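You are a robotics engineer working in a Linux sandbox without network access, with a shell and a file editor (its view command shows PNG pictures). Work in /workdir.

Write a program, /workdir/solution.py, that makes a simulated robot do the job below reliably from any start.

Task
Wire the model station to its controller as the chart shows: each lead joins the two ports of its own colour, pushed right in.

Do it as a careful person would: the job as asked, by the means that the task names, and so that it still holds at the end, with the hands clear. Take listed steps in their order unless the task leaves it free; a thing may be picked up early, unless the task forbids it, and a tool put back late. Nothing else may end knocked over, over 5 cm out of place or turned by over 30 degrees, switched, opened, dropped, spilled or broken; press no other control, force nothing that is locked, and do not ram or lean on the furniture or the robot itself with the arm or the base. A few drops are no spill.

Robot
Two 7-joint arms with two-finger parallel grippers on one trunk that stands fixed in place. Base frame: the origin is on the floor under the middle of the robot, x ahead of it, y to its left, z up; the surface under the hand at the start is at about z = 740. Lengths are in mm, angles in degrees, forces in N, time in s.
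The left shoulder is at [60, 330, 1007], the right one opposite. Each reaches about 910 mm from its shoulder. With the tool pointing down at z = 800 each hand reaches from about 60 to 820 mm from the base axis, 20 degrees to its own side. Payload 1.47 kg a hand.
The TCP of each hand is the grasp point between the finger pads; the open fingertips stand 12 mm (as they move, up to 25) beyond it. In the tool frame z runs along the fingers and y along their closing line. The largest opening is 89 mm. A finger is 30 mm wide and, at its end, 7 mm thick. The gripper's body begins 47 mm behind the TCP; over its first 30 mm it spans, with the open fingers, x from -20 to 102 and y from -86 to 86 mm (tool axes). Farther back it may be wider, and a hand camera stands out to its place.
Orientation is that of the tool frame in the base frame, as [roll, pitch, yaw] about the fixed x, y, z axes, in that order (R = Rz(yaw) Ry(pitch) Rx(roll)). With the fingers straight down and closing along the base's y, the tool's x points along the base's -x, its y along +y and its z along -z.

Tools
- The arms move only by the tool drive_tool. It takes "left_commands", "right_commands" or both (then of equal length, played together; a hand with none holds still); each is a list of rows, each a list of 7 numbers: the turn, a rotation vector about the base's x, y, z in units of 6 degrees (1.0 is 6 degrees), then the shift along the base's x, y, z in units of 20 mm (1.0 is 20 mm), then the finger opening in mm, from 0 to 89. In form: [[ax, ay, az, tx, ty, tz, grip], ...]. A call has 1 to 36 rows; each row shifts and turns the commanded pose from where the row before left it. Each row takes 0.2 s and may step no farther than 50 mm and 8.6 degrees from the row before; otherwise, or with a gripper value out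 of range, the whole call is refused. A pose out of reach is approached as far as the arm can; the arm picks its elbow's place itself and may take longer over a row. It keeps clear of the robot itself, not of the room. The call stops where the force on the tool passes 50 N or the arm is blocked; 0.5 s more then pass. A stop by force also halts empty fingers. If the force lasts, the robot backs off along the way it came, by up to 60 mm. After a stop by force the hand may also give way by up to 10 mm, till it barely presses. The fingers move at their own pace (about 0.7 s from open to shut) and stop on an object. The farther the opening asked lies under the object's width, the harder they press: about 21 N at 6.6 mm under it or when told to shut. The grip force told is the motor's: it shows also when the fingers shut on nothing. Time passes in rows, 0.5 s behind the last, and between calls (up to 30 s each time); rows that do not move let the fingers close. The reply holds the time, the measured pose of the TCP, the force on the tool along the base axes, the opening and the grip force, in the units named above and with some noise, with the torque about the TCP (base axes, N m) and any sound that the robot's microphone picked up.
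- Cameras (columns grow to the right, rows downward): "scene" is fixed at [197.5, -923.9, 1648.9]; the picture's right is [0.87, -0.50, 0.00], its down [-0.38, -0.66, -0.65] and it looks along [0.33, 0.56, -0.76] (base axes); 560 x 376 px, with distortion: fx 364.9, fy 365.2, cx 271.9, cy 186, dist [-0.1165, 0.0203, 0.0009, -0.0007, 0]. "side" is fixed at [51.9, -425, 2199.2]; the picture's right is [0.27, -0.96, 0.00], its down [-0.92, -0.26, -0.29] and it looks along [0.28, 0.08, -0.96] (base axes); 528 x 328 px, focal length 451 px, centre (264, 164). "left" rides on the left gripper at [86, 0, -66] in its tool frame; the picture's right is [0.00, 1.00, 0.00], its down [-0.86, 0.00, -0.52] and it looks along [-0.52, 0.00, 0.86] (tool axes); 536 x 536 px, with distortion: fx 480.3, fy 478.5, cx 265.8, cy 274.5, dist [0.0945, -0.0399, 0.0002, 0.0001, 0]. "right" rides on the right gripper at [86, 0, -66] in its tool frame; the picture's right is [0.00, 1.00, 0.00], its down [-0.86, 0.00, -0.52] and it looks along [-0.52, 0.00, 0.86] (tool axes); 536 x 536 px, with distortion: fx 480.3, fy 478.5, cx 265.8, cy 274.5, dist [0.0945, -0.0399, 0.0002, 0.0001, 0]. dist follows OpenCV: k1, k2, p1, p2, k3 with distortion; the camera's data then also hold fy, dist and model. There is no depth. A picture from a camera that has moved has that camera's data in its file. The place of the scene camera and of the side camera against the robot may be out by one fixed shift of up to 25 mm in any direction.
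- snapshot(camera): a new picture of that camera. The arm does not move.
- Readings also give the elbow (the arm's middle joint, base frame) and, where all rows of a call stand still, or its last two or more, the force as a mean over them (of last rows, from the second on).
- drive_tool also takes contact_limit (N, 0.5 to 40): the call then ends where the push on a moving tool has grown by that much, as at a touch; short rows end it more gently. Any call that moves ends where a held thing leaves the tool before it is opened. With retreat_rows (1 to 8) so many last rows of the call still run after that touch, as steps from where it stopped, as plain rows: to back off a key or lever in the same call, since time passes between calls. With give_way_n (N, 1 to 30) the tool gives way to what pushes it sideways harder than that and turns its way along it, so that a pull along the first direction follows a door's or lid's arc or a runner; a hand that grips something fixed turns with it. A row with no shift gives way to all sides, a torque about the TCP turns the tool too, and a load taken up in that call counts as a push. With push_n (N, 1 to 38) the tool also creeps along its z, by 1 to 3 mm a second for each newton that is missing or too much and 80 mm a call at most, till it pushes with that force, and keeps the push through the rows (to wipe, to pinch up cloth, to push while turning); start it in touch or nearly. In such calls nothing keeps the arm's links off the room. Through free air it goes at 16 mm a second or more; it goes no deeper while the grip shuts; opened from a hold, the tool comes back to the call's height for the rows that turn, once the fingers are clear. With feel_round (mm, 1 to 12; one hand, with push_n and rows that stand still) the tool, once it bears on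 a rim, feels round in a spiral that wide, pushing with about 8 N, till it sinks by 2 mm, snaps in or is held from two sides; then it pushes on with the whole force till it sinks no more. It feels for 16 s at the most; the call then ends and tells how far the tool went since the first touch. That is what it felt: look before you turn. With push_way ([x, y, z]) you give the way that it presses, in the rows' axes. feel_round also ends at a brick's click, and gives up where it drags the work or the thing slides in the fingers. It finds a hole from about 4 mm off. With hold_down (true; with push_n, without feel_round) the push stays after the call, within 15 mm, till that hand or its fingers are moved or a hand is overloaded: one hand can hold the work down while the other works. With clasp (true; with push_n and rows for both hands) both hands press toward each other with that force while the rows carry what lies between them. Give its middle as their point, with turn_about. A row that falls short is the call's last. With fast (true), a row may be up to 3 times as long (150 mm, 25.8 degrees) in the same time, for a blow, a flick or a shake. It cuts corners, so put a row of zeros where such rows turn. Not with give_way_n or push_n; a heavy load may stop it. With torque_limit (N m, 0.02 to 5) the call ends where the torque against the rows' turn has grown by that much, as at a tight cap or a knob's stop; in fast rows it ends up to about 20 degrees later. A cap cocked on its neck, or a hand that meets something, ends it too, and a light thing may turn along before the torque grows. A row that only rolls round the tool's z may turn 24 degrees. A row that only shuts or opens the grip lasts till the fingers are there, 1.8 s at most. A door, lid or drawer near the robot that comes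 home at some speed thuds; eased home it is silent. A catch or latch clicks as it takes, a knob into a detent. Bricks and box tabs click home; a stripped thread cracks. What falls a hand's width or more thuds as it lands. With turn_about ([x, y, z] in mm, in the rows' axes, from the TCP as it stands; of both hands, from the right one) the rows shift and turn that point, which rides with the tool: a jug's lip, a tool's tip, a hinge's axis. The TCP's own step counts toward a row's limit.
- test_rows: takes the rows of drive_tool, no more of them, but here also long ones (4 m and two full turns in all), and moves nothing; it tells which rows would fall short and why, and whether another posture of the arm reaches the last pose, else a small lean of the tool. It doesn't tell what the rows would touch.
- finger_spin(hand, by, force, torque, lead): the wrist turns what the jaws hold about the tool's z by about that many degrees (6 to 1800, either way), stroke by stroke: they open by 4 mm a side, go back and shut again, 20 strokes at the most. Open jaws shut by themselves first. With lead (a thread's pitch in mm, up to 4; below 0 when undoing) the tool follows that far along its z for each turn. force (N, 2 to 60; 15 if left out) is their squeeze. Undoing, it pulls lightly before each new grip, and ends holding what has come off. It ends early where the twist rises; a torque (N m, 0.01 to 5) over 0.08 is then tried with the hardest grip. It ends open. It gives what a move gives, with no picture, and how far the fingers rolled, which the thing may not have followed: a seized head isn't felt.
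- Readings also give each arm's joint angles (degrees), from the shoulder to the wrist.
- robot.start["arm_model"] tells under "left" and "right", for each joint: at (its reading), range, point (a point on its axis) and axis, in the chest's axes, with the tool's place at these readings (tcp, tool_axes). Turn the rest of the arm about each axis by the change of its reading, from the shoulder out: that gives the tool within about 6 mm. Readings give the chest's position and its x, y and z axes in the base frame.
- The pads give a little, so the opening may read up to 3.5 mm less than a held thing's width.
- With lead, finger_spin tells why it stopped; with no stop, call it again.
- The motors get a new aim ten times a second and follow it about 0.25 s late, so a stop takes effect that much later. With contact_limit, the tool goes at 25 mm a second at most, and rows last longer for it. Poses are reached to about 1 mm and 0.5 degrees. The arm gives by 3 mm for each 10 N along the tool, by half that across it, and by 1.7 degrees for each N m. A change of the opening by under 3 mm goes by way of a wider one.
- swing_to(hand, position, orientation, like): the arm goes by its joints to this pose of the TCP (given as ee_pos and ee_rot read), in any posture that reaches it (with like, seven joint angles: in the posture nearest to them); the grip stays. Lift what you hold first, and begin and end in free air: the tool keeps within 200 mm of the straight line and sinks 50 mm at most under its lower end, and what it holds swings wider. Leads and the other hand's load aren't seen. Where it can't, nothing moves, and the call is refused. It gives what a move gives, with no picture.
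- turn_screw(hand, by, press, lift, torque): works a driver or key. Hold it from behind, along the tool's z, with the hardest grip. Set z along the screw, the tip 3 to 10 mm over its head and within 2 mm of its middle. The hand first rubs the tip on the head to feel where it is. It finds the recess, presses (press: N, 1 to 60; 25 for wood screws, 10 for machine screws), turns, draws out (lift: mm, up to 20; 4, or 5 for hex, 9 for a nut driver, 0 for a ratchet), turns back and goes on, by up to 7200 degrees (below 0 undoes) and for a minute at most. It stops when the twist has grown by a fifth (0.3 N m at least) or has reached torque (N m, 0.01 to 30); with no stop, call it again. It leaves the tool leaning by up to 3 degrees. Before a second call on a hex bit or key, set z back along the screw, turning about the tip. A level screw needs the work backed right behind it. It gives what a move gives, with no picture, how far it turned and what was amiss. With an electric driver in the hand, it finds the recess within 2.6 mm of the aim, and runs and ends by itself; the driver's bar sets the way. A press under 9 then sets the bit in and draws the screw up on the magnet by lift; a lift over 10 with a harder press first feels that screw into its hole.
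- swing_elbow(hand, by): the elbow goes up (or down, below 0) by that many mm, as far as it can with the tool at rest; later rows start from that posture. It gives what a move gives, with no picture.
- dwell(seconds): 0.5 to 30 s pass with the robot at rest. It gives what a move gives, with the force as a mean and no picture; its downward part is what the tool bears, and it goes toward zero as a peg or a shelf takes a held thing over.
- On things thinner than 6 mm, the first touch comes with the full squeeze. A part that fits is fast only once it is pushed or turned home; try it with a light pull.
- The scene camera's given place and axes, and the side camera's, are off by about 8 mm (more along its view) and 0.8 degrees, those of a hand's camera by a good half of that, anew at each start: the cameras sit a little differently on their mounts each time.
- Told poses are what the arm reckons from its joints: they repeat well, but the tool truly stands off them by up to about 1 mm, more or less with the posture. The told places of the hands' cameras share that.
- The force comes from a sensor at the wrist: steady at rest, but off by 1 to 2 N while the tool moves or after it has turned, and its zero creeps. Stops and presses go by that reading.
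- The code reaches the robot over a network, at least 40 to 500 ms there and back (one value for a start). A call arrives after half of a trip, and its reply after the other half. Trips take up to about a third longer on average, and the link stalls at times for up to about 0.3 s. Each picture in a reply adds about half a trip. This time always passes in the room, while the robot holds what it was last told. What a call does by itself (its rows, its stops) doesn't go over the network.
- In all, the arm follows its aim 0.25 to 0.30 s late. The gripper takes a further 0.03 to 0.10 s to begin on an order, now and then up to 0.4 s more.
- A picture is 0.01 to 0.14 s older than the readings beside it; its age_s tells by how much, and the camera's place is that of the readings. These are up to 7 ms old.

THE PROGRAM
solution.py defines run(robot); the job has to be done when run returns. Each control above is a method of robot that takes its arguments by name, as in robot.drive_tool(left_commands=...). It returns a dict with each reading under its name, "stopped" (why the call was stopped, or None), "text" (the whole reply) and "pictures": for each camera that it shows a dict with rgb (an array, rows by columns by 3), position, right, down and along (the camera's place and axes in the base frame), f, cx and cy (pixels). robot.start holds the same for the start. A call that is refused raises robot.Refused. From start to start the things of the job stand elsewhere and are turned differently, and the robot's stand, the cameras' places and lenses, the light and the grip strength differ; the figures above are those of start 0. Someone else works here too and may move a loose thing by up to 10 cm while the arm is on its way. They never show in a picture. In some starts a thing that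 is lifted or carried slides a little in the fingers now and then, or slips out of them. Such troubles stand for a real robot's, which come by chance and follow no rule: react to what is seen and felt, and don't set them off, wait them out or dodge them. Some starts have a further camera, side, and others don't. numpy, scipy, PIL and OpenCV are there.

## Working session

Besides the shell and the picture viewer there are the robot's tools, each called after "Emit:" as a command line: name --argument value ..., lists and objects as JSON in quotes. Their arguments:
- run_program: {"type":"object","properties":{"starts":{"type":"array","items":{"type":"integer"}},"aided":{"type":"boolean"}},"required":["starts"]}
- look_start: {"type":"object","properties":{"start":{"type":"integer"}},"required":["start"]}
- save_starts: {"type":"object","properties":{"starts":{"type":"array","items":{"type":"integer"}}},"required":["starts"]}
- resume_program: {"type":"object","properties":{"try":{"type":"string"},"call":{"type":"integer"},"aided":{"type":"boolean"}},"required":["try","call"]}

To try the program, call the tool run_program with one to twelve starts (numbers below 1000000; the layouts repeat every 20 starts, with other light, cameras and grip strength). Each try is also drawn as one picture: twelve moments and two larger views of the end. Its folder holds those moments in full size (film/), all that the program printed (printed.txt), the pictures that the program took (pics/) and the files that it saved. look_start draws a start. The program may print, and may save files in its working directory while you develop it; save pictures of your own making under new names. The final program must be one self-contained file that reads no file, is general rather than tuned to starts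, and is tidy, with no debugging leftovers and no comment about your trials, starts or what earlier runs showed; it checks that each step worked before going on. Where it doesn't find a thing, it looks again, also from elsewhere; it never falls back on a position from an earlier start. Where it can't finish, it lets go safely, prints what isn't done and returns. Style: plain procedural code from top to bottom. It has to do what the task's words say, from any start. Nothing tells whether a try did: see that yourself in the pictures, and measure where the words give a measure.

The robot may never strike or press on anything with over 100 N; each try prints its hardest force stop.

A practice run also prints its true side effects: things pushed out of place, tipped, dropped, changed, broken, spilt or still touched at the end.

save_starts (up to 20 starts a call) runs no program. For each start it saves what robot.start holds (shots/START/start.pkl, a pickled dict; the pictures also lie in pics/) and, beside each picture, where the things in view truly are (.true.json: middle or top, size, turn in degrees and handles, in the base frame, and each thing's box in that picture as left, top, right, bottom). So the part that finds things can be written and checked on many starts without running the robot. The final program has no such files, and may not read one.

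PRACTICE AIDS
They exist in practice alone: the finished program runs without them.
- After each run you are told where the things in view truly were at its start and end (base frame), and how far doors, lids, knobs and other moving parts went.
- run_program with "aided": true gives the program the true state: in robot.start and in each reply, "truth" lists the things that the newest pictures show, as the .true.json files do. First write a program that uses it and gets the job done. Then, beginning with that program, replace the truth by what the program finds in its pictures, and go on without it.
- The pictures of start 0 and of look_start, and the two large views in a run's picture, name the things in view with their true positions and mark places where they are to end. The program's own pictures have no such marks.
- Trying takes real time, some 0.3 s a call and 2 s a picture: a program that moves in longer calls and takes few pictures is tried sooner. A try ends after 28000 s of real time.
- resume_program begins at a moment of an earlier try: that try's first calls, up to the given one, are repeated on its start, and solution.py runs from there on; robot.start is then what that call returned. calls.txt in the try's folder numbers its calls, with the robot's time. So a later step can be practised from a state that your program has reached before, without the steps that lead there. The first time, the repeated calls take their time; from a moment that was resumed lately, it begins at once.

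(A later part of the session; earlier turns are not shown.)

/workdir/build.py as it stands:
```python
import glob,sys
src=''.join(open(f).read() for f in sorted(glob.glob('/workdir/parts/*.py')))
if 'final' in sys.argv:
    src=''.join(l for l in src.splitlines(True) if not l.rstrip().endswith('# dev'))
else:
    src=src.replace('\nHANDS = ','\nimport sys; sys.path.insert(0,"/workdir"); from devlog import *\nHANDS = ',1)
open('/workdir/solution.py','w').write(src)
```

```bash
cd /workdir && cat parts/g_act.py parts/h_run.py
```

```text
# ---------------------------------------------------------------- handling

FINGERTIP = 25.0          # nearly shut fingers reach so far beyond the TCP
GRIP_Z = TABLE_Z + FINGERTIP + 1.5
SAG = 2.0                 # degrees by which the wrist yields to the push into a port
SEATED = BODY[1] + GRIP   # the TCP's distance from a port that the held plug is in


def has_room(rig, place, heading):
    """Whether the hand can come down to the table here without meeting the board, what is on it, or the chart."""
    axes = tool_axes(heading)
    fingers = block(place, axes, (-17, 17), (-25, 25), (0, 0))
    camera = block(place, axes, (0, 105), (-48, 48), (0, 0))
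    shut, wide = (np.vstack([block(place, axes, (-22, 22), (-half, half), (0, 0)), camera]) for half in (70, 90))
    for points, front, back, end in ((fingers, -24, 96, 53), (fingers, -50, 0, 12), (shut, -3, 86, 33),
                                     (wide, 105, np.inf, rig.chart_edge + 5)):
        depth, left = board_coordinates(rig, points)
        if ((depth > front) & (depth < back) & (left < end)).any():
            return False
    return True


def at_height(place, height):
    return np.array([place[0], place[1], height])


def strain_at(rig, hand, place, heights, winding):
    """The worst strain of working at a place at these heights; infinite if one is out of reach."""
    postures = [posture(rig, hand, at_height(place, height), winding) for height in heights]
    return max(found.strain for found in postures) if all(postures) else np.inf


def grip_place(plug):
    return plug.place - GRIP * way(plug.heading)


def before_port(rig, key, distance):
    """The TCP's place with the held plug in line with a port, so far short of being in."""
    return rig.ports[key] - (SEATED + distance) * way(rig.facing) + (GRIP_Z - PLUG_Z) * UP


def beside_port(rig, key, side):
    """A place from which the camera sees a port past the held plug."""
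    return at_height(before_port(rig, key, 24), TRAVEL_Z) + 46 * side * way(rig.facing + 90)


def plan_carry(rig, plug, key):
    """The hand and the windings with which a plug is best picked up and put in, or None."""
    if not has_room(rig, grip_place(plug), plug.heading):
        return None
    plans = []
    for hand in HANDS:
        picks = [(strain_at(rig, hand, grip_place(plug), (GRIP_Z, TRAVEL_Z), wound), wound)
                 for wound in windings(plug.heading)]
        for end in windings(rig.facing):
            entry = before_port(rig, key, -5)
            strain = max(strain_at(rig, hand, entry, (entry[2], TRAVEL_Z - 25), end),
                         strain_at(rig, hand, beside_port(rig, key, -SIDE[hand]), (TRAVEL_Z,), end))
            plans += [(strain + pick + 1.5 * abs(end - start), hand, start, end) for pick, start in picks]
    cost, hand, start, end = min(plans)
    return SimpleNamespace(hand=hand, start=start, end=end) if np.isfinite(cost) else None


def near_winding(heading, winding):
    return winding + wrap(heading - winding)


def let_go(rig, hand):
    keep_still(rig, hand, opening=24)
    rise(rig, hand, TRAVEL_Z)


def holds_plug(rig, hand):
    return abs(width_of(rig, hand) - 2 * HALF_WIDTH) < 2.2


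def holds_cable(rig, hand):
    return 1.0 < width_of(rig, hand) < 5.5


def sight_plug(rig, plug, key):
    """Stand over a plug and look at it closely. Gives the plug as it lies now, a plan and an opening for it."""
    for _ in range(3):
        plan = plan_carry(rig, plug, key)
        note("plan", key, plug.place.round(1), plug.heading, plan)  # dev
        if not plan:
            return plug, None, None
        if not go_look(rig, plan.hand, at_height(grip_place(plug), TRAVEL_Z), plug.heading, winding=plan.start):
            return plug, None, None
        top = look_down(rig, plan.hand)
        seen = find_plugs(top, plug.colour)
        note("close", [(other.place[:2].round(1).tolist(), other.heading, round(other.score, 2)) for other in seen])  # dev
        if not seen:
            break
        expected, plug = plug, min(seen, key=lambda other: np.linalg.norm(other.place - plug.place))
        if np.linalg.norm(plug.place - expected.place) < 25 and abs(wrap(plug.heading - expected.heading)) < 10:
            plan.start = near_winding(plug.heading, plan.start)
            return plug, plan, opening_for(top, plug)
    return None, None, None


def pick_plug(rig, plug, plan, opening):
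    """Take a plug off the table; tells whether the hand has it."""
    hand, place, axes = plan.hand, grip_place(plug), tool_axes(plug.heading)
    down = (drive(rig, hand, at_height(place, GRIP_Z + 22), axes, opening)
            and drive(rig, hand, at_height(place, GRIP_Z), axes, step=5, contact_limit=5))
    note("down", down, position_of(rig, hand) - at_height(place, GRIP_Z), opening)  # dev
    if position_of(rig, hand)[2] < GRIP_Z + 1.5 and (down or position_of(rig, hand)[2] > GRIP_Z - 3):
        keep_still(rig, hand, opening=0)
        note("shut", width_of(rig, hand), force_on(rig, hand))  # dev
        if holds_plug(rig, hand):
            rise(rig, hand, TRAVEL_Z)
            if holds_plug(rig, hand):
                return True
    let_go(rig, hand)
    return False


def carry_plug(rig, hand, start, target, end):
    """Carry the held plug along the front of the boxes; tells whether it arrived in the hand."""
    here = position_of(rig, hand)
    if np.linalg.norm(target - here) > 200:
        midway = (here + target) / 2
        midway -= max(0, board_coordinates(rig, midway)[0] + 130) * way(rig.facing)
        swing(rig, hand, midway, (start + end) / 2)
    return holds_plug(rig, hand) and swing(rig, hand, target, end) and holds_plug(rig, hand)


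def sight_port(rig, hand, key):
    """How far a port lies from where it is thought to be, by a picture from here; None if it does not show."""
    view = make_view(photograph(rig, hand), rig.errors[hand])
    disc = measure_disc(view, rig.ports[key], rig.facing, 10)
    return None if disc is None else meet(view, disc.pixel, rig.ports[key], UP) - rig.ports[key]


def push_in(rig, hand, key, offset):
    """Push the held plug into a port till it snaps, and try it with a light pull; tells whether it is fast."""
    forward, axes = way(rig.facing), tool_axes(rig.facing, SAG)
    ready = before_port(rig, key, 24) + offset
    drive(rig, hand, ready + 25 * UP, axes)
    drive(rig, hand, ready, axes, step=5, contact_limit=8)
    note("ready", position_of(rig, hand) - ready, width_of(rig, hand))  # dev
    if np.linalg.norm(position_of(rig, hand) - ready) > 3:
        return False
    home = False
    for force, spiral in ((16, 5), (20, 1)):
        if home or not holds_plug(rig, hand):
            break
        reply = keep_still(rig, hand, rows=3, push_n=force, push_way=forward.tolist(), feel_round=spiral)
        short = (before_port(rig, key, 0) + offset - position_of(rig, hand)) @ forward
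        note("feel", force, "short %.1f" % short, position_of(rig, hand) - ready, rig.now[hand + "_ee_rot"][1], "snap" in reply["text"], reply["text"].split("first touch:")[-1][:20].split("\n")[0], (reply["stopped"] or "")[30:70])  # dev
        home = "snap" in reply["text"] or short < -1
        if short > 7:
            break
    if not (home and holds_plug(rig, hand)):
        return False
    pushed = position_of(rig, hand)
    drive(rig, hand, pushed - 3 * forward, step=1.5)
    gave = (pushed - position_of(rig, hand)) @ forward
    note("pull", "gave %.1f" % gave, force_on(rig, hand), width_of(rig, hand))  # dev
    drive(rig, hand, position_of(rig, hand) + 3 * forward, step=2)
    return gave < 1.0


def put_back(rig, plug, plan):
    """Draw a plug that did not go in away from the boxes and lay it where it lay before."""
    hand = plan.hand
    drive(rig, hand, position_of(rig, hand) - 30 * way(rig.facing), step=5, contact_limit=15)
    rise(rig, hand, TRAVEL_Z)
    place = grip_place(plug)
    if carry_plug(rig, hand, plan.end, at_height(place, TRAVEL_Z), plan.start):
        drive(rig, hand, at_height(place, GRIP_Z + 25))
        drive(rig, hand, at_height(place, GRIP_Z + 1), step=5, contact_limit=4)
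    let_go(rig, hand)


def wire_plug(rig, plug, plan, opening, key):
    """Take a plug from the table to its port; tells whether it sits there."""
    hand = plan.hand
    if not pick_plug(rig, plug, plan, opening):
        return False
    offset, start = None, plan.start
    for side in (-SIDE[hand], SIDE[hand]):
        if offset is None and carry_plug(rig, hand, start, beside_port(rig, key, side), plan.end):
            offset, start = sight_port(rig, hand, key), plan.end
            note("port offset", offset)  # dev
    if offset is not None and push_in(rig, hand, key, offset):
        let_go(rig, hand)
        rig.wired.add(key)
        return True
    if holds_plug(rig, hand):
        put_back(rig, plug, plan)
    else:
        let_go(rig, hand)
    return False


def pick_cable(rig, hand, colour, spot, winding):
    """Take a cable off the table at or near a spot; tells whether the hand has it."""
    if not go_look(rig, hand, at_height(spot.place, TRAVEL_Z), winding, winding=winding):
        return False
    spots = [other for other in cable_spots(look_down(rig, hand), colour)
             if np.linalg.norm(other.place - spot.place) < 30 and abs(wrap(2 * (other.heading - winding))) < 50]
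    if not spots:
        return False
    spot = min(spots, key=lambda other: np.linalg.norm(other.place - spot.place))
    axes = tool_axes(winding + wrap(2 * (spot.heading - winding)) / 2)
    drive(rig, hand, at_height(spot.place, GRIP_Z + 15), axes, 24)
    drive(rig, hand, at_height(spot.place, GRIP_Z - 6), axes, step=3, contact_limit=4)
    note("touch", position_of(rig, hand), spot)  # dev
    if position_of(rig, hand)[2] < GRIP_Z + 0.5:
        drive(rig, hand, position_of(rig, hand) + 0.7 * UP)
        keep_still(rig, hand, opening=0)
        note("cable", width_of(rig, hand))  # dev
        if holds_cable(rig, hand):
            return True
    let_go(rig, hand)
    return False


def cable_grips(rig, spots):
    """The ways in which a hand can take a cable at these spots, in their order."""
    for spot in spots:
        if any(np.linalg.norm(spot.place - rig.ports[key]) < 110 for key in rig.wired):
            continue
        for heading in (spot.heading, spot.heading + 180):
            if has_room(rig, spot.place, heading):
                for hand in ("left", "right"):
                    for wound in windings(heading):
                        if strain_at(rig, hand, spot.place, (GRIP_Z, TRAVEL_Z), wound) < 40:
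                            yield spot, hand, wound


def can_follow(rig, hand, path, winding):
    return all(strain_at(rig, hand, point, (point[2],), winding) < 40 for point in path)


def loose_ends(lead):
    return [plug.place - HALF_PLUG * way(plug.heading) for plug in lead.plugs]


def fetch_lead(rig, lead):
    """Lift a loose lead by its middle and lay it down with its plugs side by side in front of the board's left end."""
    ends = loose_ends(lead) or [on_board(rig, 400, 250, 0)]
    middle = CABLE / 2 - 20 * (rig.failures[lead.colour] // 2)
    spots = sorted(spots_along(lead.tops, lead.colour, ends), key=lambda spot: abs(spot.distance - middle))
    for spot, hand, wound in cable_grips(rig, spots):
        turned = wound + wrap(rig.facing + 90 - heading_of(np.mean(ends, 0) - spot.place))
        headings = sorted(rig.facing + np.array([0, 180, 360]), key=lambda heading: abs(heading - turned))
        for heading, left in product(headings[:2], (150, 190, 230)):
            path = [on_board(rig, -165, left + shift, height) for shift, height in ((60, 300), (-80, 300), (-300, 35))]
            if can_follow(rig, hand, path, heading):
                note("fetch", lead.colour, hand, spot, wound, heading, left)  # dev
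                if pick_cable(rig, hand, lead.colour, spot, wound):
                    here = position_of(rig, hand)
                    drive(rig, hand, here + 0.2 * (path[0] - here) + 160 * UP, step=15)
                    going = holds_cable(rig, hand) and swing(rig, hand, path[0], heading)
                    for point in path[1:]:
                        going = going and holds_cable(rig, hand) and drive(rig, hand, point, step=15)
                    note("laid", going, width_of(rig, hand))  # dev
                    set_down(rig, hand)
                return


def set_down(rig, hand):
    """Lower whatever the hand still holds to the table, and let go."""
    if width_of(rig, hand) > 1 and position_of(rig, hand)[2] > GRIP_Z + 15:
        drive(rig, hand, at_height(position_of(rig, hand), GRIP_Z + 10), step=5, contact_limit=5)
    let_go(rig, hand)


def open_places(rig, tops):
    """Depths and distances to the left at which a plug is easy to take, the least crowded first."""
    options = list(product((-165, -120, -210), (140, 190, 90)))
    places = [on_board(rig, depth, left, 0) for depth, left in options]
    room = np.max([value_at(top, cv2.distanceTransform(np.uint8(~top.taken), cv2.DIST_L2, 5), places) for top in tops], 0)
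    return [options[index] for index in np.argsort(-np.minimum(room, 45), kind="stable")]


def shift_plug(rig, lead, plug):
    """Take a plug that is hemmed in, out of reach or out of sight by its cable and draw it to an open place."""
    anchors = [rig.ports[box, lead.colour] - 40 * way(rig.facing) for box in BOXES if (box, lead.colour) in rig.wired]
    spots = spots_along(lead.tops, lead.colour, loose_ends(lead) + anchors)
    wanted = [index for index, other in enumerate(lead.plugs) if other is plug]
    for spot in spots:
        if spot.end not in wanted:
            spot.distance, spot.heading = max(CABLE - spot.distance, 100), spot.heading + 180
    reach = 45 + 15 * (rig.failures[lead.colour] // 2)
    for spot, hand, wound in cable_grips(rig, sorted(spots, key=lambda spot: abs(spot.distance - reach))):
        heading = wound + wrap(rig.facing + 90 - spot.heading)
        for depth, left in open_places(rig, lead.tops):
            left -= HALF_PLUG + min(spot.distance, 200)
            path = [on_board(rig, depth, left + 50, 70), on_board(rig, depth, left, 32)]
            if can_follow(rig, hand, path, heading):
                note("shift", lead.colour, hand, spot, wound, heading, depth, left)  # dev
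                if pick_cable(rig, hand, lead.colour, spot, wound):
                    going = drive(rig, hand, position_of(rig, hand) + 70 * UP, step=5, contact_limit=8)
                    for point in path:
                        going = going and holds_cable(rig, hand) and drive(
                            rig, hand, point, tool_axes(heading), step=10, contact_limit=8)
                    note("shifted", going, width_of(rig, hand))  # dev
                    set_down(rig, hand)
                return


def work_on(rig, lead):
    """Do what a lead needs next; tells whether that put a plug in."""
    keys = free_ports(rig, lead.colour)
    if len(keys) == 2 and not at_hand(rig, lead):
        fetch_lead(rig, lead)
        return False
    if not lead.plugs:
        shift_plug(rig, lead, None)
        return False
    leftward = sum(way(plug.heading + 90) for plug in lead.plugs)
    for key, expected in zip(keys, sorted(lead.plugs, key=lambda plug: plug.place @ leftward)):
        plug, plan, opening = sight_plug(rig, expected, key)
        if plug and not opening and key == keys[0]:
            shift_plug(rig, lead, expected)
        if not opening or not wire_plug(rig, plug, plan, opening, key):
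            return key != keys[0]
    return True


# ---------------------------------------------------------------- the job

def run(robot):
    rig = SimpleNamespace(
        robot=robot, now=dict(robot.start), model=robot.start["arm_model"],
        opening={hand: OPEN for hand in HANDS}, errors={hand: np.zeros(6) for hand in HANDS},
        ports={}, facing=0.0, chart_edge=CHART_EDGE, wired=set(), failures={colour: 0 for colour in COLOURS})
    dev_begin(rig)  # dev
    if not survey_ports(rig):
        print("Not done: the twelve ports were not found.")
        return
    calibrate_left(rig)
    measure_chart(rig)
    for round_number in range(40):
        waiting = [colour for colour in COLOURS if free_ports(rig, colour) and rig.failures[colour] < 9]
        if not waiting:
            break
        begun = [colour for colour in waiting if len(free_ports(rig, colour)) == 1]
        lead = search(rig, begun or waiting, max(rig.failures[colour] for colour in waiting))
        note("=== round", round_number, lead.colour, rig.failures[lead.colour])  # dev
        rig.failures[lead.colour] = 0 if work_on(rig, lead) else rig.failures[lead.colour] + 1
    [go_look(rig, "right", on_board(rig, -110, left, 200), rig.facing, 0) and photograph(rig, "right") for left in (-115, -435)]  # dev
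    dev_end(rig)  # dev
    for hand in HANDS:
        park(rig, hand)
    missing = [f"{colour} at the {box}" for box, colour in rig.ports if (box, colour) not in rig.wired]
    print("Not plugged in: " + ", ".join(missing) if missing else "All six leads are plugged in.")
```

```bash
cd /workdir && python3 build.py && wc -l solution.py && cat devlog.py lg.sh
```

```text
1164 solution.py
import pickle,numpy as np,cv2,time,os
from types import SimpleNamespace
np.set_printoptions(precision=1,suppress=True,linewidth=250,legacy='1.25')
D=SimpleNamespace(rig=None,n=0,f=None)
PAL=dict(red=(255,0,0),black=(0,0,0),yellow=(255,255,0),green=(0,200,0),white=(255,255,255),blue=(0,0,255))
def dev_begin(rig):
    D.rig=rig; D.f=open('log.txt','w',buffering=1); D.calls=0
    robot=rig.robot
    class P:
        Refused=robot.Refused
        def __getattr__(s,name):
            def f(**kw):
                D.calls+=1
                try: r=getattr(robot,name)(**kw)
                except robot.Refused as e:
                    note('REFUSED',name,str(e)[:300],{k:np.round(v,0) for k,v in kw.items() if k in('position','like')}); raise
                ex=[l for l in r['text'].split('\n') if l.startswith(('heard','stopped')) or 'short' in l or 'reach' in l]
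                if ex and 'feel_round' not in kw: note('   >>',name,[l[:150] for l in ex])
                return r
            return f
    rig.robot=P()
def note(*a):
    if D.f: print('%d|%.0f'%(D.calls,D.rig.now['clock']),*[('%.1f'%x if isinstance(x,float) else x) for x in a],file=D.f)
def dev_picture(rig,hand,picture):
    D.n+=1
    if D.f:
        st={k:v for k,v in vars(rig).items() if k not in('robot','now')}
        st['now']={k:v for k,v in rig.now.items() if k not in('pictures','arm_model')}
        pic={k:v for k,v in picture.items() if k!='rgb'}
        pickle.dump((hand,pic,st),open('s%03d.pkl'%D.calls,'wb'))
        cv2.imwrite('s%03d.png'%D.calls,picture['rgb'][...,::-1])
def draw(top):
    im=np.full(top.seen.shape+(3,),60,np.uint8); im[top.seen]=(120,60,120); im[top.table]=(170,140,110)
    for c in PAL: im[top.masks[c]]=PAL[c]
    return im
def dev_top(rig,top):
    if D.f: cv2.imwrite('t%03d.png'%D.calls,draw(top)[::-1,:,::-1])
def dev_end(rig):
    note('END',len(rig.wired),rig.failures)
    pickle.dump((rig.ports,rig.facing),open('ports.pkl','wb'))
#!/bin/bash
# compact log
sed -e "s/'chest position[^']*', //; s/'chest axes[^']*', //; s/'stopped in row [0-9]* (\(left\|right\) hand): it sank and bears again.*/SANK/; s/'the \(left\|right\) tool went since the first touch:/went/; s/namespace//; s/; the commanded pose.*//; s/np.float64//g" $1/log.txt | cut -c1-${2:-200}
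```

Emit:
run_program --starts '[5,18,1,3,6,8,9,10]'

```text
start 5: the program ran to its end; ended at 818 s after 335 calls; force stops 0; side effects: none; picture: runs/007_start5/film.png
truly, at the start (base frame, mm): yellow lead middle [594.0, 218.0, 743.0]; yellow plug middle [734.0, 163.0, 746.0], turned 56.0 degrees; yellow plug middle [712.0, 130.0, 746.0], turned 56.0 degrees; red lead middle [269.0, -92.0, 744.0]; red plug middle [268.0, 56.0, 746.0], turned -176.0 degrees; blue lead middle [332.0, -72.0, 743.0]; blue plug middle [305.0, 76.0, 746.0], turned 177.0 degrees; blue plug middle [345.0, 75.0, 746.0], turned 177.0 degrees; white lead middle [440.0, -30.0, 742.0]; white plug middle [429.0, 120.0, 746.0], turned 171.0 degrees; white plug middle [468.0, 115.0, 746.0], turned 171.0 degrees; black lead middle [623.0, 323.0, 742.0]; black plug middle [770.0, 356.0, 746.0], turned 94.0 degrees; black plug middle [773.0, 317.0, 746.0], turned 94.0 degrees; green lead middle [746.0, 68.0, 742.0]; green plug middle [873.0, 149.0, 746.0], turned 110.0 degrees
truly, at the end (base frame, mm): yellow lead middle [413.0, -276.0, 772.0]; yellow plug middle [506.0, -94.0, 781.0], turned -90.0 degrees; yellow plug middle [511.0, -460.0, 781.0], turned 89.0 degrees; red lead middle [438.0, -194.0, 768.0]; red plug middle [510.0, -368.0, 781.0], turned 88.0 degrees; red plug middle [505.0, -2.0, 781.0], turned 90.0 degrees; blue lead middle [407.0, -338.0, 753.0]; blue plug middle [512.0, -506.0, 781.0], turned 88.0 degrees; blue plug middle [508.0, -232.0, 781.0], turned 91.0 degrees; white lead middle [407.0, -358.0, 753.0]; white plug middle [512.0, -552.0, 781.0], turned 90.0 degrees; white plug middle [507.0, -186.0, 781.0], turned 90.0 degrees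; black lead middle [399.0, -184.0, 760.0]; black plug middle [505.0, -48.0, 781.0], turned -92.0 degrees; black plug middle [509.0, -322.0, 781.0], turned -94.0 degrees; green lead middle [746.0, 68.0, 742.0]
Not plugged in: green at the controller, green at the station

start 18: the program ran to its end; ended at 575 s after 306 calls; force stops 0; side effects: none; picture: runs/007_start18/film.png
truly, at the start (base frame, mm): yellow lead middle [700.0, 128.0, 742.0]; yellow plug middle [849.0, 106.0, 746.0], turned 69.0 degrees; yellow plug middle [835.0, 69.0, 746.0], turned 69.0 degrees; red lead middle [343.0, -153.0, 742.0]; red plug middle [289.0, -13.0, 746.0], turned -170.0 degrees; red plug middle [328.0, -5.0, 746.0], turned -169.0 degrees; blue lead middle [389.0, -120.0, 743.0]; blue plug middle [361.0, 28.0, 746.0], turned 179.0 degrees; blue plug middle [401.0, 28.0, 746.0], turned 180.0 degrees; white lead middle [482.0, -97.0, 742.0]; white plug middle [439.0, 48.0, 746.0], turned -176.0 degrees; white plug middle [478.0, 50.0, 746.0], turned -176.0 degrees; black lead middle [669.0, 355.0, 734.0]; black plug middle [808.0, 305.0, 746.0], turned -118.0 degrees; black plug middle [788.0, 268.0, 746.0], turned 61.0 degrees; green lead middle [625.0, 202.0, 743.0]
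truly, at the end (base frame, mm): yellow lead middle [470.0, -303.0, 771.0]; yellow plug middle [563.0, -123.0, 781.0], turned -92.0 degrees; yellow plug middle [558.0, -489.0, 781.0], turned 96.0 degrees; red lead middle [452.0, -219.0, 757.0]; red plug middle [560.0, -397.0, 781.0], turned 84.0 degrees; red plug middle [564.0, -31.0, 781.0], turned 88.0 degrees; blue lead middle [457.0, -399.0, 756.0]; blue plug middle [558.0, -535.0, 781.0], turned 85.0 degrees; blue plug middle [561.0, -261.0, 781.0], turned 88.0 degrees; white lead middle [463.0, -396.0, 756.0]; white plug middle [557.0, -581.0, 781.0], turned 89.0 degrees; white plug middle [562.0, -215.0, 781.0], turned 89.0 degrees; black lead middle [465.0, -218.0, 762.0]; black plug middle [564.0, -77.0, 781.0], turned 106.0 degrees; black plug middle [560.0, -351.0, 781.0], turned -90.0 degrees; green lead middle [451.0, -300.0, 766.0]
All six leads are plugged in.

start 1: the program ran to its end; ended at 1177 s after 626 calls; force stops 0; side effects: none; picture: runs/007_start1/film.png
truly, at the start (base frame, mm): yellow lead middle [592.0, 200.0, 742.0]; yellow plug middle [743.0, 187.0, 746.0], turned 72.0 degrees; yellow plug middle [731.0, 149.0, 746.0], turned 73.0 degrees; red lead middle [255.0, -91.0, 744.0]; red plug middle [225.0, 58.0, 746.0], turned 179.0 degrees; red plug middle [265.0, 57.0, 746.0], turned 179.0 degrees; blue lead middle [333.0, -84.0, 743.0]; blue plug middle [309.0, 65.0, 746.0], turned 177.0 degrees; blue plug middle [349.0, 63.0, 746.0], turned 177.0 degrees; white lead middle [350.0, -32.0, 743.0]; white plug middle [392.0, 113.0, 746.0], turned 154.0 degrees; white plug middle [428.0, 95.0, 746.0], turned 154.0 degrees; black lead middle [656.0,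 392.0, 740.0]; black plug middle [800.0, 350.0, 746.0], turned 64.0 degrees; black plug middle [783.0, 314.0, 746.0], turned 64.0 degrees; green lead middle [750.0, 136.0, 742.0]
truly, at the end (base frame, mm): yellow lead middle [389.0, -95.0, 766.0]; yellow plug middle [426.0, -302.0, 781.0], turned 76.0 degrees; yellow plug middle [487.0, 59.0, 781.0], turned 79.0 degrees; red lead middle [403.0, -25.0, 762.0]; red plug middle [442.0, -211.0, 781.0], turned 77.0 degrees; red plug middle [503.0, 149.0, 781.0], turned 79.0 degrees; blue lead middle [361.0, -36.0, 767.0]; blue plug middle [449.0, 71.0, 746.0], turned -30.0 degrees; blue plug middle [462.0, -77.0, 781.0], turned -100.0 degrees; white lead middle [398.0, -171.0, 781.0]; white plug middle [411.0, -393.0, 781.0], turned 79.0 degrees; white plug middle [472.0, -32.0, 781.0], turned 79.0 degrees; black lead middle [381.0, 28.0, 764.0]; black plug middle [332.0, 156.0, 746.0], turned -5.0 degrees; black plug middle [291.0, 141.0, 746.0], turned 61.0 degrees; green lead middle [316.0, -30.0, 756.0]
Not plugged in: black at the controller, green at the controller, black at the station, green at the station, blue at the station

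start 3: the program ran to its end; ended at 659 s after 323 calls; force stops 0; side effects: none; picture: runs/007_start3/film.png
truly, at the start (base frame, mm): yellow lead middle [687.0, 57.0, 742.0]; yellow plug middle [834.0, 91.0, 746.0], turned 90.0 degrees; yellow plug middle [834.0, 51.0, 746.0], turned 90.0 degrees; red lead middle [233.0, -94.0, 742.0]; red plug middle [220.0, 56.0, 746.0], turned 172.0 degrees; red plug middle [260.0, 51.0, 746.0], turned 172.0 degrees; blue lead middle [356.0, -64.0, 743.0]; blue plug middle [308.0, 79.0, 746.0], turned -174.0 degrees; blue plug middle [348.0, 84.0, 746.0], turned -174.0 degrees; white lead middle [417.0, -101.0, 742.0]; white plug middle [388.0, 47.0, 746.0], turned 178.0 degrees; white plug middle [428.0, 46.0, 746.0], turned 178.0 degrees; black lead middle [583.0, 307.0, 742.0]; black plug middle [733.0, 328.0, 746.0], turned 85.0 degrees; black plug middle [730.0, 288.0, 746.0], turned 85.0 degrees; green lead middle [753.0, 125.0, 744.0]
truly, at the end (base frame, mm): yellow lead middle [402.0, -332.0, 771.0]; yellow plug middle [511.0, -160.0, 781.0], turned -93.0 degrees; yellow plug middle [498.0, -525.0, 781.0], turned 79.0 degrees; red lead middle [434.0, -252.0, 768.0]; red plug middle [502.0, -433.0, 781.0], turned 81.0 degrees; red plug middle [515.0, -68.0, 781.0], turned 87.0 degrees; blue lead middle [414.0, -430.0, 758.0]; blue plug middle [497.0, -571.0, 781.0], turned -92.0 degrees; blue plug middle [506.0, -297.0, 781.0], turned -91.0 degrees; white lead middle [432.0, -430.0, 767.0]; white plug middle [495.0, -617.0, 781.0], turned -93.0 degrees; white plug middle [508.0, -252.0, 781.0], turned 87.0 degrees; black lead middle [405.0, -250.0, 758.0]; black plug middle [513.0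, -114.0, 781.0], turned -93.0 degrees; black plug middle [503.0, -387.0, 781.0], turned 89.0 degrees; green lead middle [384.0, -334.0, 769.0]
All six leads are plugged in.

start 6: the program ran to its end; ended at 591 s after 318 calls; force stops 0; side effects: none; picture: runs/007_start6/film.png
truly, at the start (base frame, mm): yellow lead middle [598.0, 81.0, 742.0]; yellow plug middle [718.0, 172.0, 746.0], turned 114.0 degrees; yellow plug middle [735.0, 136.0, 746.0], turned 115.0 degrees; red lead middle [252.0, -44.0, 743.0]; red plug middle [267.0, 103.0, 746.0], turned 177.0 degrees; blue lead middle [335.0, -100.0, 744.0]; blue plug middle [304.0, 48.0, 746.0], turned 179.0 degrees; blue plug middle [343.0, 48.0, 746.0], turned 180.0 degrees; white lead middle [404.0, -52.0, 742.0]; white plug middle [399.0, 99.0, 746.0], turned 169.0 degrees; white plug middle [438.0, 92.0, 746.0], turned 169.0 degrees; black lead middle [685.0, 357.0, 744.0]; black plug middle [834.0, 383.0, 746.0], turned 87.0 degrees; black plug middle [833.0, 344.0, 746.0], turned 87.0 degrees; green lead middle [752.0, 279.0, 742.0]; green plug middle [890.0, 218.0, 746.0], turned 54.0 degrees
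truly, at the end (base frame, mm): yellow lead middle [403.0, -343.0, 769.0]; yellow plug middle [490.0, -160.0, 781.0], turned -90.0 degrees; yellow plug middle [508.0, -525.0, 781.0], turned 95.0 degrees; red lead middle [411.0, -262.0, 767.0]; red plug middle [504.0, -433.0, 781.0], turned 90.0 degrees; red plug middle [485.0, -68.0, 781.0], turned 91.0 degrees; blue lead middle [424.0, -406.0, 766.0]; blue plug middle [511.0, -571.0, 781.0], turned -86.0 degrees; blue plug middle [497.0, -297.0, 781.0], turned 90.0 degrees; white lead middle [430.0, -432.0, 768.0]; white plug middle [513.0, -617.0, 781.0], turned -87.0 degrees; white plug middle [494.0, -251.0, 781.0], turned 92.0 degrees; black lead middle [391.0, -252.0, 760.0]; black plug middle [487.0, -114.0, 781.0], turned -95.0 degrees; black plug middle [501.0, -387.0, 781.0], turned 113.0 degrees; green lead middle [380.0, -344.0, 769.0]
All six leads are plugged in.

start 8: the program ran to its end; ended at 981 s after 439 calls; force stops 0; side effects: none; picture: runs/007_start8/film.png
truly, at the start (base frame, mm): yellow lead middle [624.0, 76.0, 744.0]; yellow plug middle [763.0, 19.0, 746.0], turned 60.0 degrees; yellow plug middle [744.0, -15.0, 746.0], turned 60.0 degrees; red lead middle [230.0, -235.0, 742.0]; red plug middle [216.0, -85.0, 746.0], turned 173.0 degrees; red plug middle [256.0, -89.0, 746.0], turned 173.0 degrees; blue lead middle [336.0, -240.0, 744.0]; blue plug middle [303.0, -94.0, 746.0], turned -178.0 degrees; blue plug middle [342.0, -92.0, 746.0], turned -178.0 degrees; white lead middle [399.0, -181.0, 742.0]; white plug middle [387.0, -30.0, 746.0], turned 171.0 degrees; white plug middle [426.0, -36.0, 746.0], turned 171.0 degrees; black lead middle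 [585.0, 73.0, 744.0]; black plug middle [727.0, 123.0, 746.0], turned 99.0 degrees; black plug middle [734.0, 84.0, 746.0], turned 99.0 degrees; green lead middle [686.0, 69.0, 744.0]
truly, at the end (base frame, mm): yellow lead middle [403.0, -491.0, 769.0]; yellow plug middle [509.0, -671.0, 781.0], turned -99.0 degrees; yellow plug middle [500.0, -305.0, 781.0], turned 88.0 degrees; red lead middle [426.0, -404.0, 764.0]; red plug middle [507.0, -579.0, 781.0], turned 90.0 degrees; red plug middle [498.0, -213.0, 781.0], turned 91.0 degrees; blue lead middle [408.0, -579.0, 754.0]; blue plug middle [510.0, -717.0, 781.0], turned 79.0 degrees; blue plug middle [504.0, -443.0, 781.0], turned 89.0 degrees; white lead middle [436.0, -580.0, 766.0]; white plug middle [511.0, -763.0, 781.0], turned -89.0 degrees; white plug middle [503.0, -397.0, 781.0], turned 91.0 degrees; black lead middle [409.0, -351.0, 757.0]; black plug middle [479.0, -258.0, 746.0], turned -161.0 degrees; black plug middle [498.0, -259.0, 781.0], turned 94.0 degrees; green lead middle [397.0, -487.0, 770.0]
Not plugged in: black at the station

start 9: the program ran to its end; ended at 584 s after 313 calls; force stops 0; side effects: none; picture: runs/007_start9/film.png
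truly, at the start (base frame, mm): yellow lead middle [702.0, -7.0, 742.0]; yellow plug middle [852.0, -23.0, 746.0], turned 71.0 degrees; yellow plug middle [839.0, -61.0, 746.0], turned 71.0 degrees; red lead middle [249.0, -193.0, 742.0]; red plug middle [217.0, -45.0, 746.0], turned 180.0 degrees; red plug middle [257.0, -45.0, 746.0], turned 180.0 degrees; blue lead middle [344.0, -170.0, 742.0]; blue plug middle [311.0, -23.0, 746.0], turned 179.0 degrees; blue plug middle [351.0, -23.0, 746.0], turned 180.0 degrees; white lead middle [452.0, -159.0, 746.0]; white plug middle [390.0, -22.0, 746.0], turned -168.0 degrees; white plug middle [429.0, -13.0, 746.0], turned -168.0 degrees; black lead middle [681.0, 202.0, 743.0]; black plug middle [818.0, 263.0, 746.0], turned 102.0 degrees; black plug middle [827.0, 225.0, 746.0], turned 102.0 degrees; green lead middle [740.0, 213.0, 743.0]
truly, at the end (base frame, mm): yellow lead middle [409.0, -425.0, 765.0]; yellow plug middle [496.0, -619.0, 781.0], turned 83.0 degrees; yellow plug middle [509.0, -254.0, 781.0], turned 87.0 degrees; red lead middle [408.0, -354.0, 761.0]; red plug middle [499.0, -527.0, 781.0], turned -82.0 degrees; red plug middle [513.0, -162.0, 781.0], turned 87.0 degrees; blue lead middle [402.0, -506.0, 773.0]; blue plug middle [494.0, -665.0, 781.0], turned -92.0 degrees; blue plug middle [504.0, -392.0, 781.0], turned 89.0 degrees; white lead middle [402.0, -528.0, 755.0]; white plug middle [492.0, -711.0, 781.0], turned 87.0 degrees; white plug middle [506.0, -346.0, 781.0], turned 88.0 degrees; black lead middle [396.0, -333.0, 762.0]; black plug middle [511.0, -208.0, 781.0], turned -93.0 degrees; black plug middle [501.0, -481.0, 781.0], turned 105.0 degrees; green lead middle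 [386.0, -415.0, 767.0]
All six leads are plugged in.

start 10: the program ran to its end; ended at 692 s after 345 calls; force stops 0; side effects: none; picture: runs/007_start10/film.png
truly, at the start (base frame, mm): yellow lead middle [698.0, 2.0, 742.0]; yellow plug middle [849.0, 3.0, 746.0], turned 78.0 degrees; yellow plug middle [841.0, -36.0, 746.0], turned 78.0 degrees; red lead middle [230.0, -193.0, 742.0]; red plug middle [223.0, -43.0, 746.0], turned 170.0 degrees; red plug middle [262.0, -49.0, 746.0], turned 170.0 degrees; blue lead middle [334.0, -199.0, 743.0]; blue plug middle [306.0, -50.0, 746.0], turned 178.0 degrees; blue plug middle [346.0, -51.0, 746.0], turned 178.0 degrees; white lead middle [373.0, -185.0, 743.0]; white plug middle [391.0, -36.0, 746.0], turned 161.0 degrees; white plug middle [429.0, -48.0, 746.0], turned 162.0 degrees; black lead middle [781.0, 318.0, 717.0]; black plug middle [904.0, 257.0, 746.0], turned -125.0 degrees; black plug middle [879.0, 224.0, 746.0], turned 52.0 degrees; green lead middle [604.0, 88.0, 742.0]
truly, at the end (base frame, mm): yellow lead middle [419.0, -424.0, 770.0]; yellow plug middle [506.0, -610.0, 781.0], turned 73.0 degrees; yellow plug middle [498.0, -245.0, 781.0], turned 91.0 degrees; red lead middle [394.0, -345.0, 758.0]; red plug middle [504.0, -518.0, 781.0], turned -58.0 degrees; red plug middle [496.0, -153.0, 781.0], turned 91.0 degrees; blue lead middle [419.0, -534.0, 764.0]; blue plug middle [508.0, -656.0, 781.0], turned -94.0 degrees; blue plug middle [501.0, -382.0, 781.0], turned -91.0 degrees; white lead middle [406.0, -523.0, 759.0]; white plug middle [509.0, -702.0, 781.0], turned 89.0 degrees; white plug middle [500.0, -336.0, 781.0], turned 91.0 degrees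; black lead middle [781.0, 318.0, 717.0]; black plug middle [879.0, 224.0, 746.0], turned 52.0 degrees; green lead middle [400.0, -429.0, 761.0]; green plug middle [499.0, -290.0, 781.0], turned 112.0 degrees
Not plugged in: black at the controller, black at the station
```

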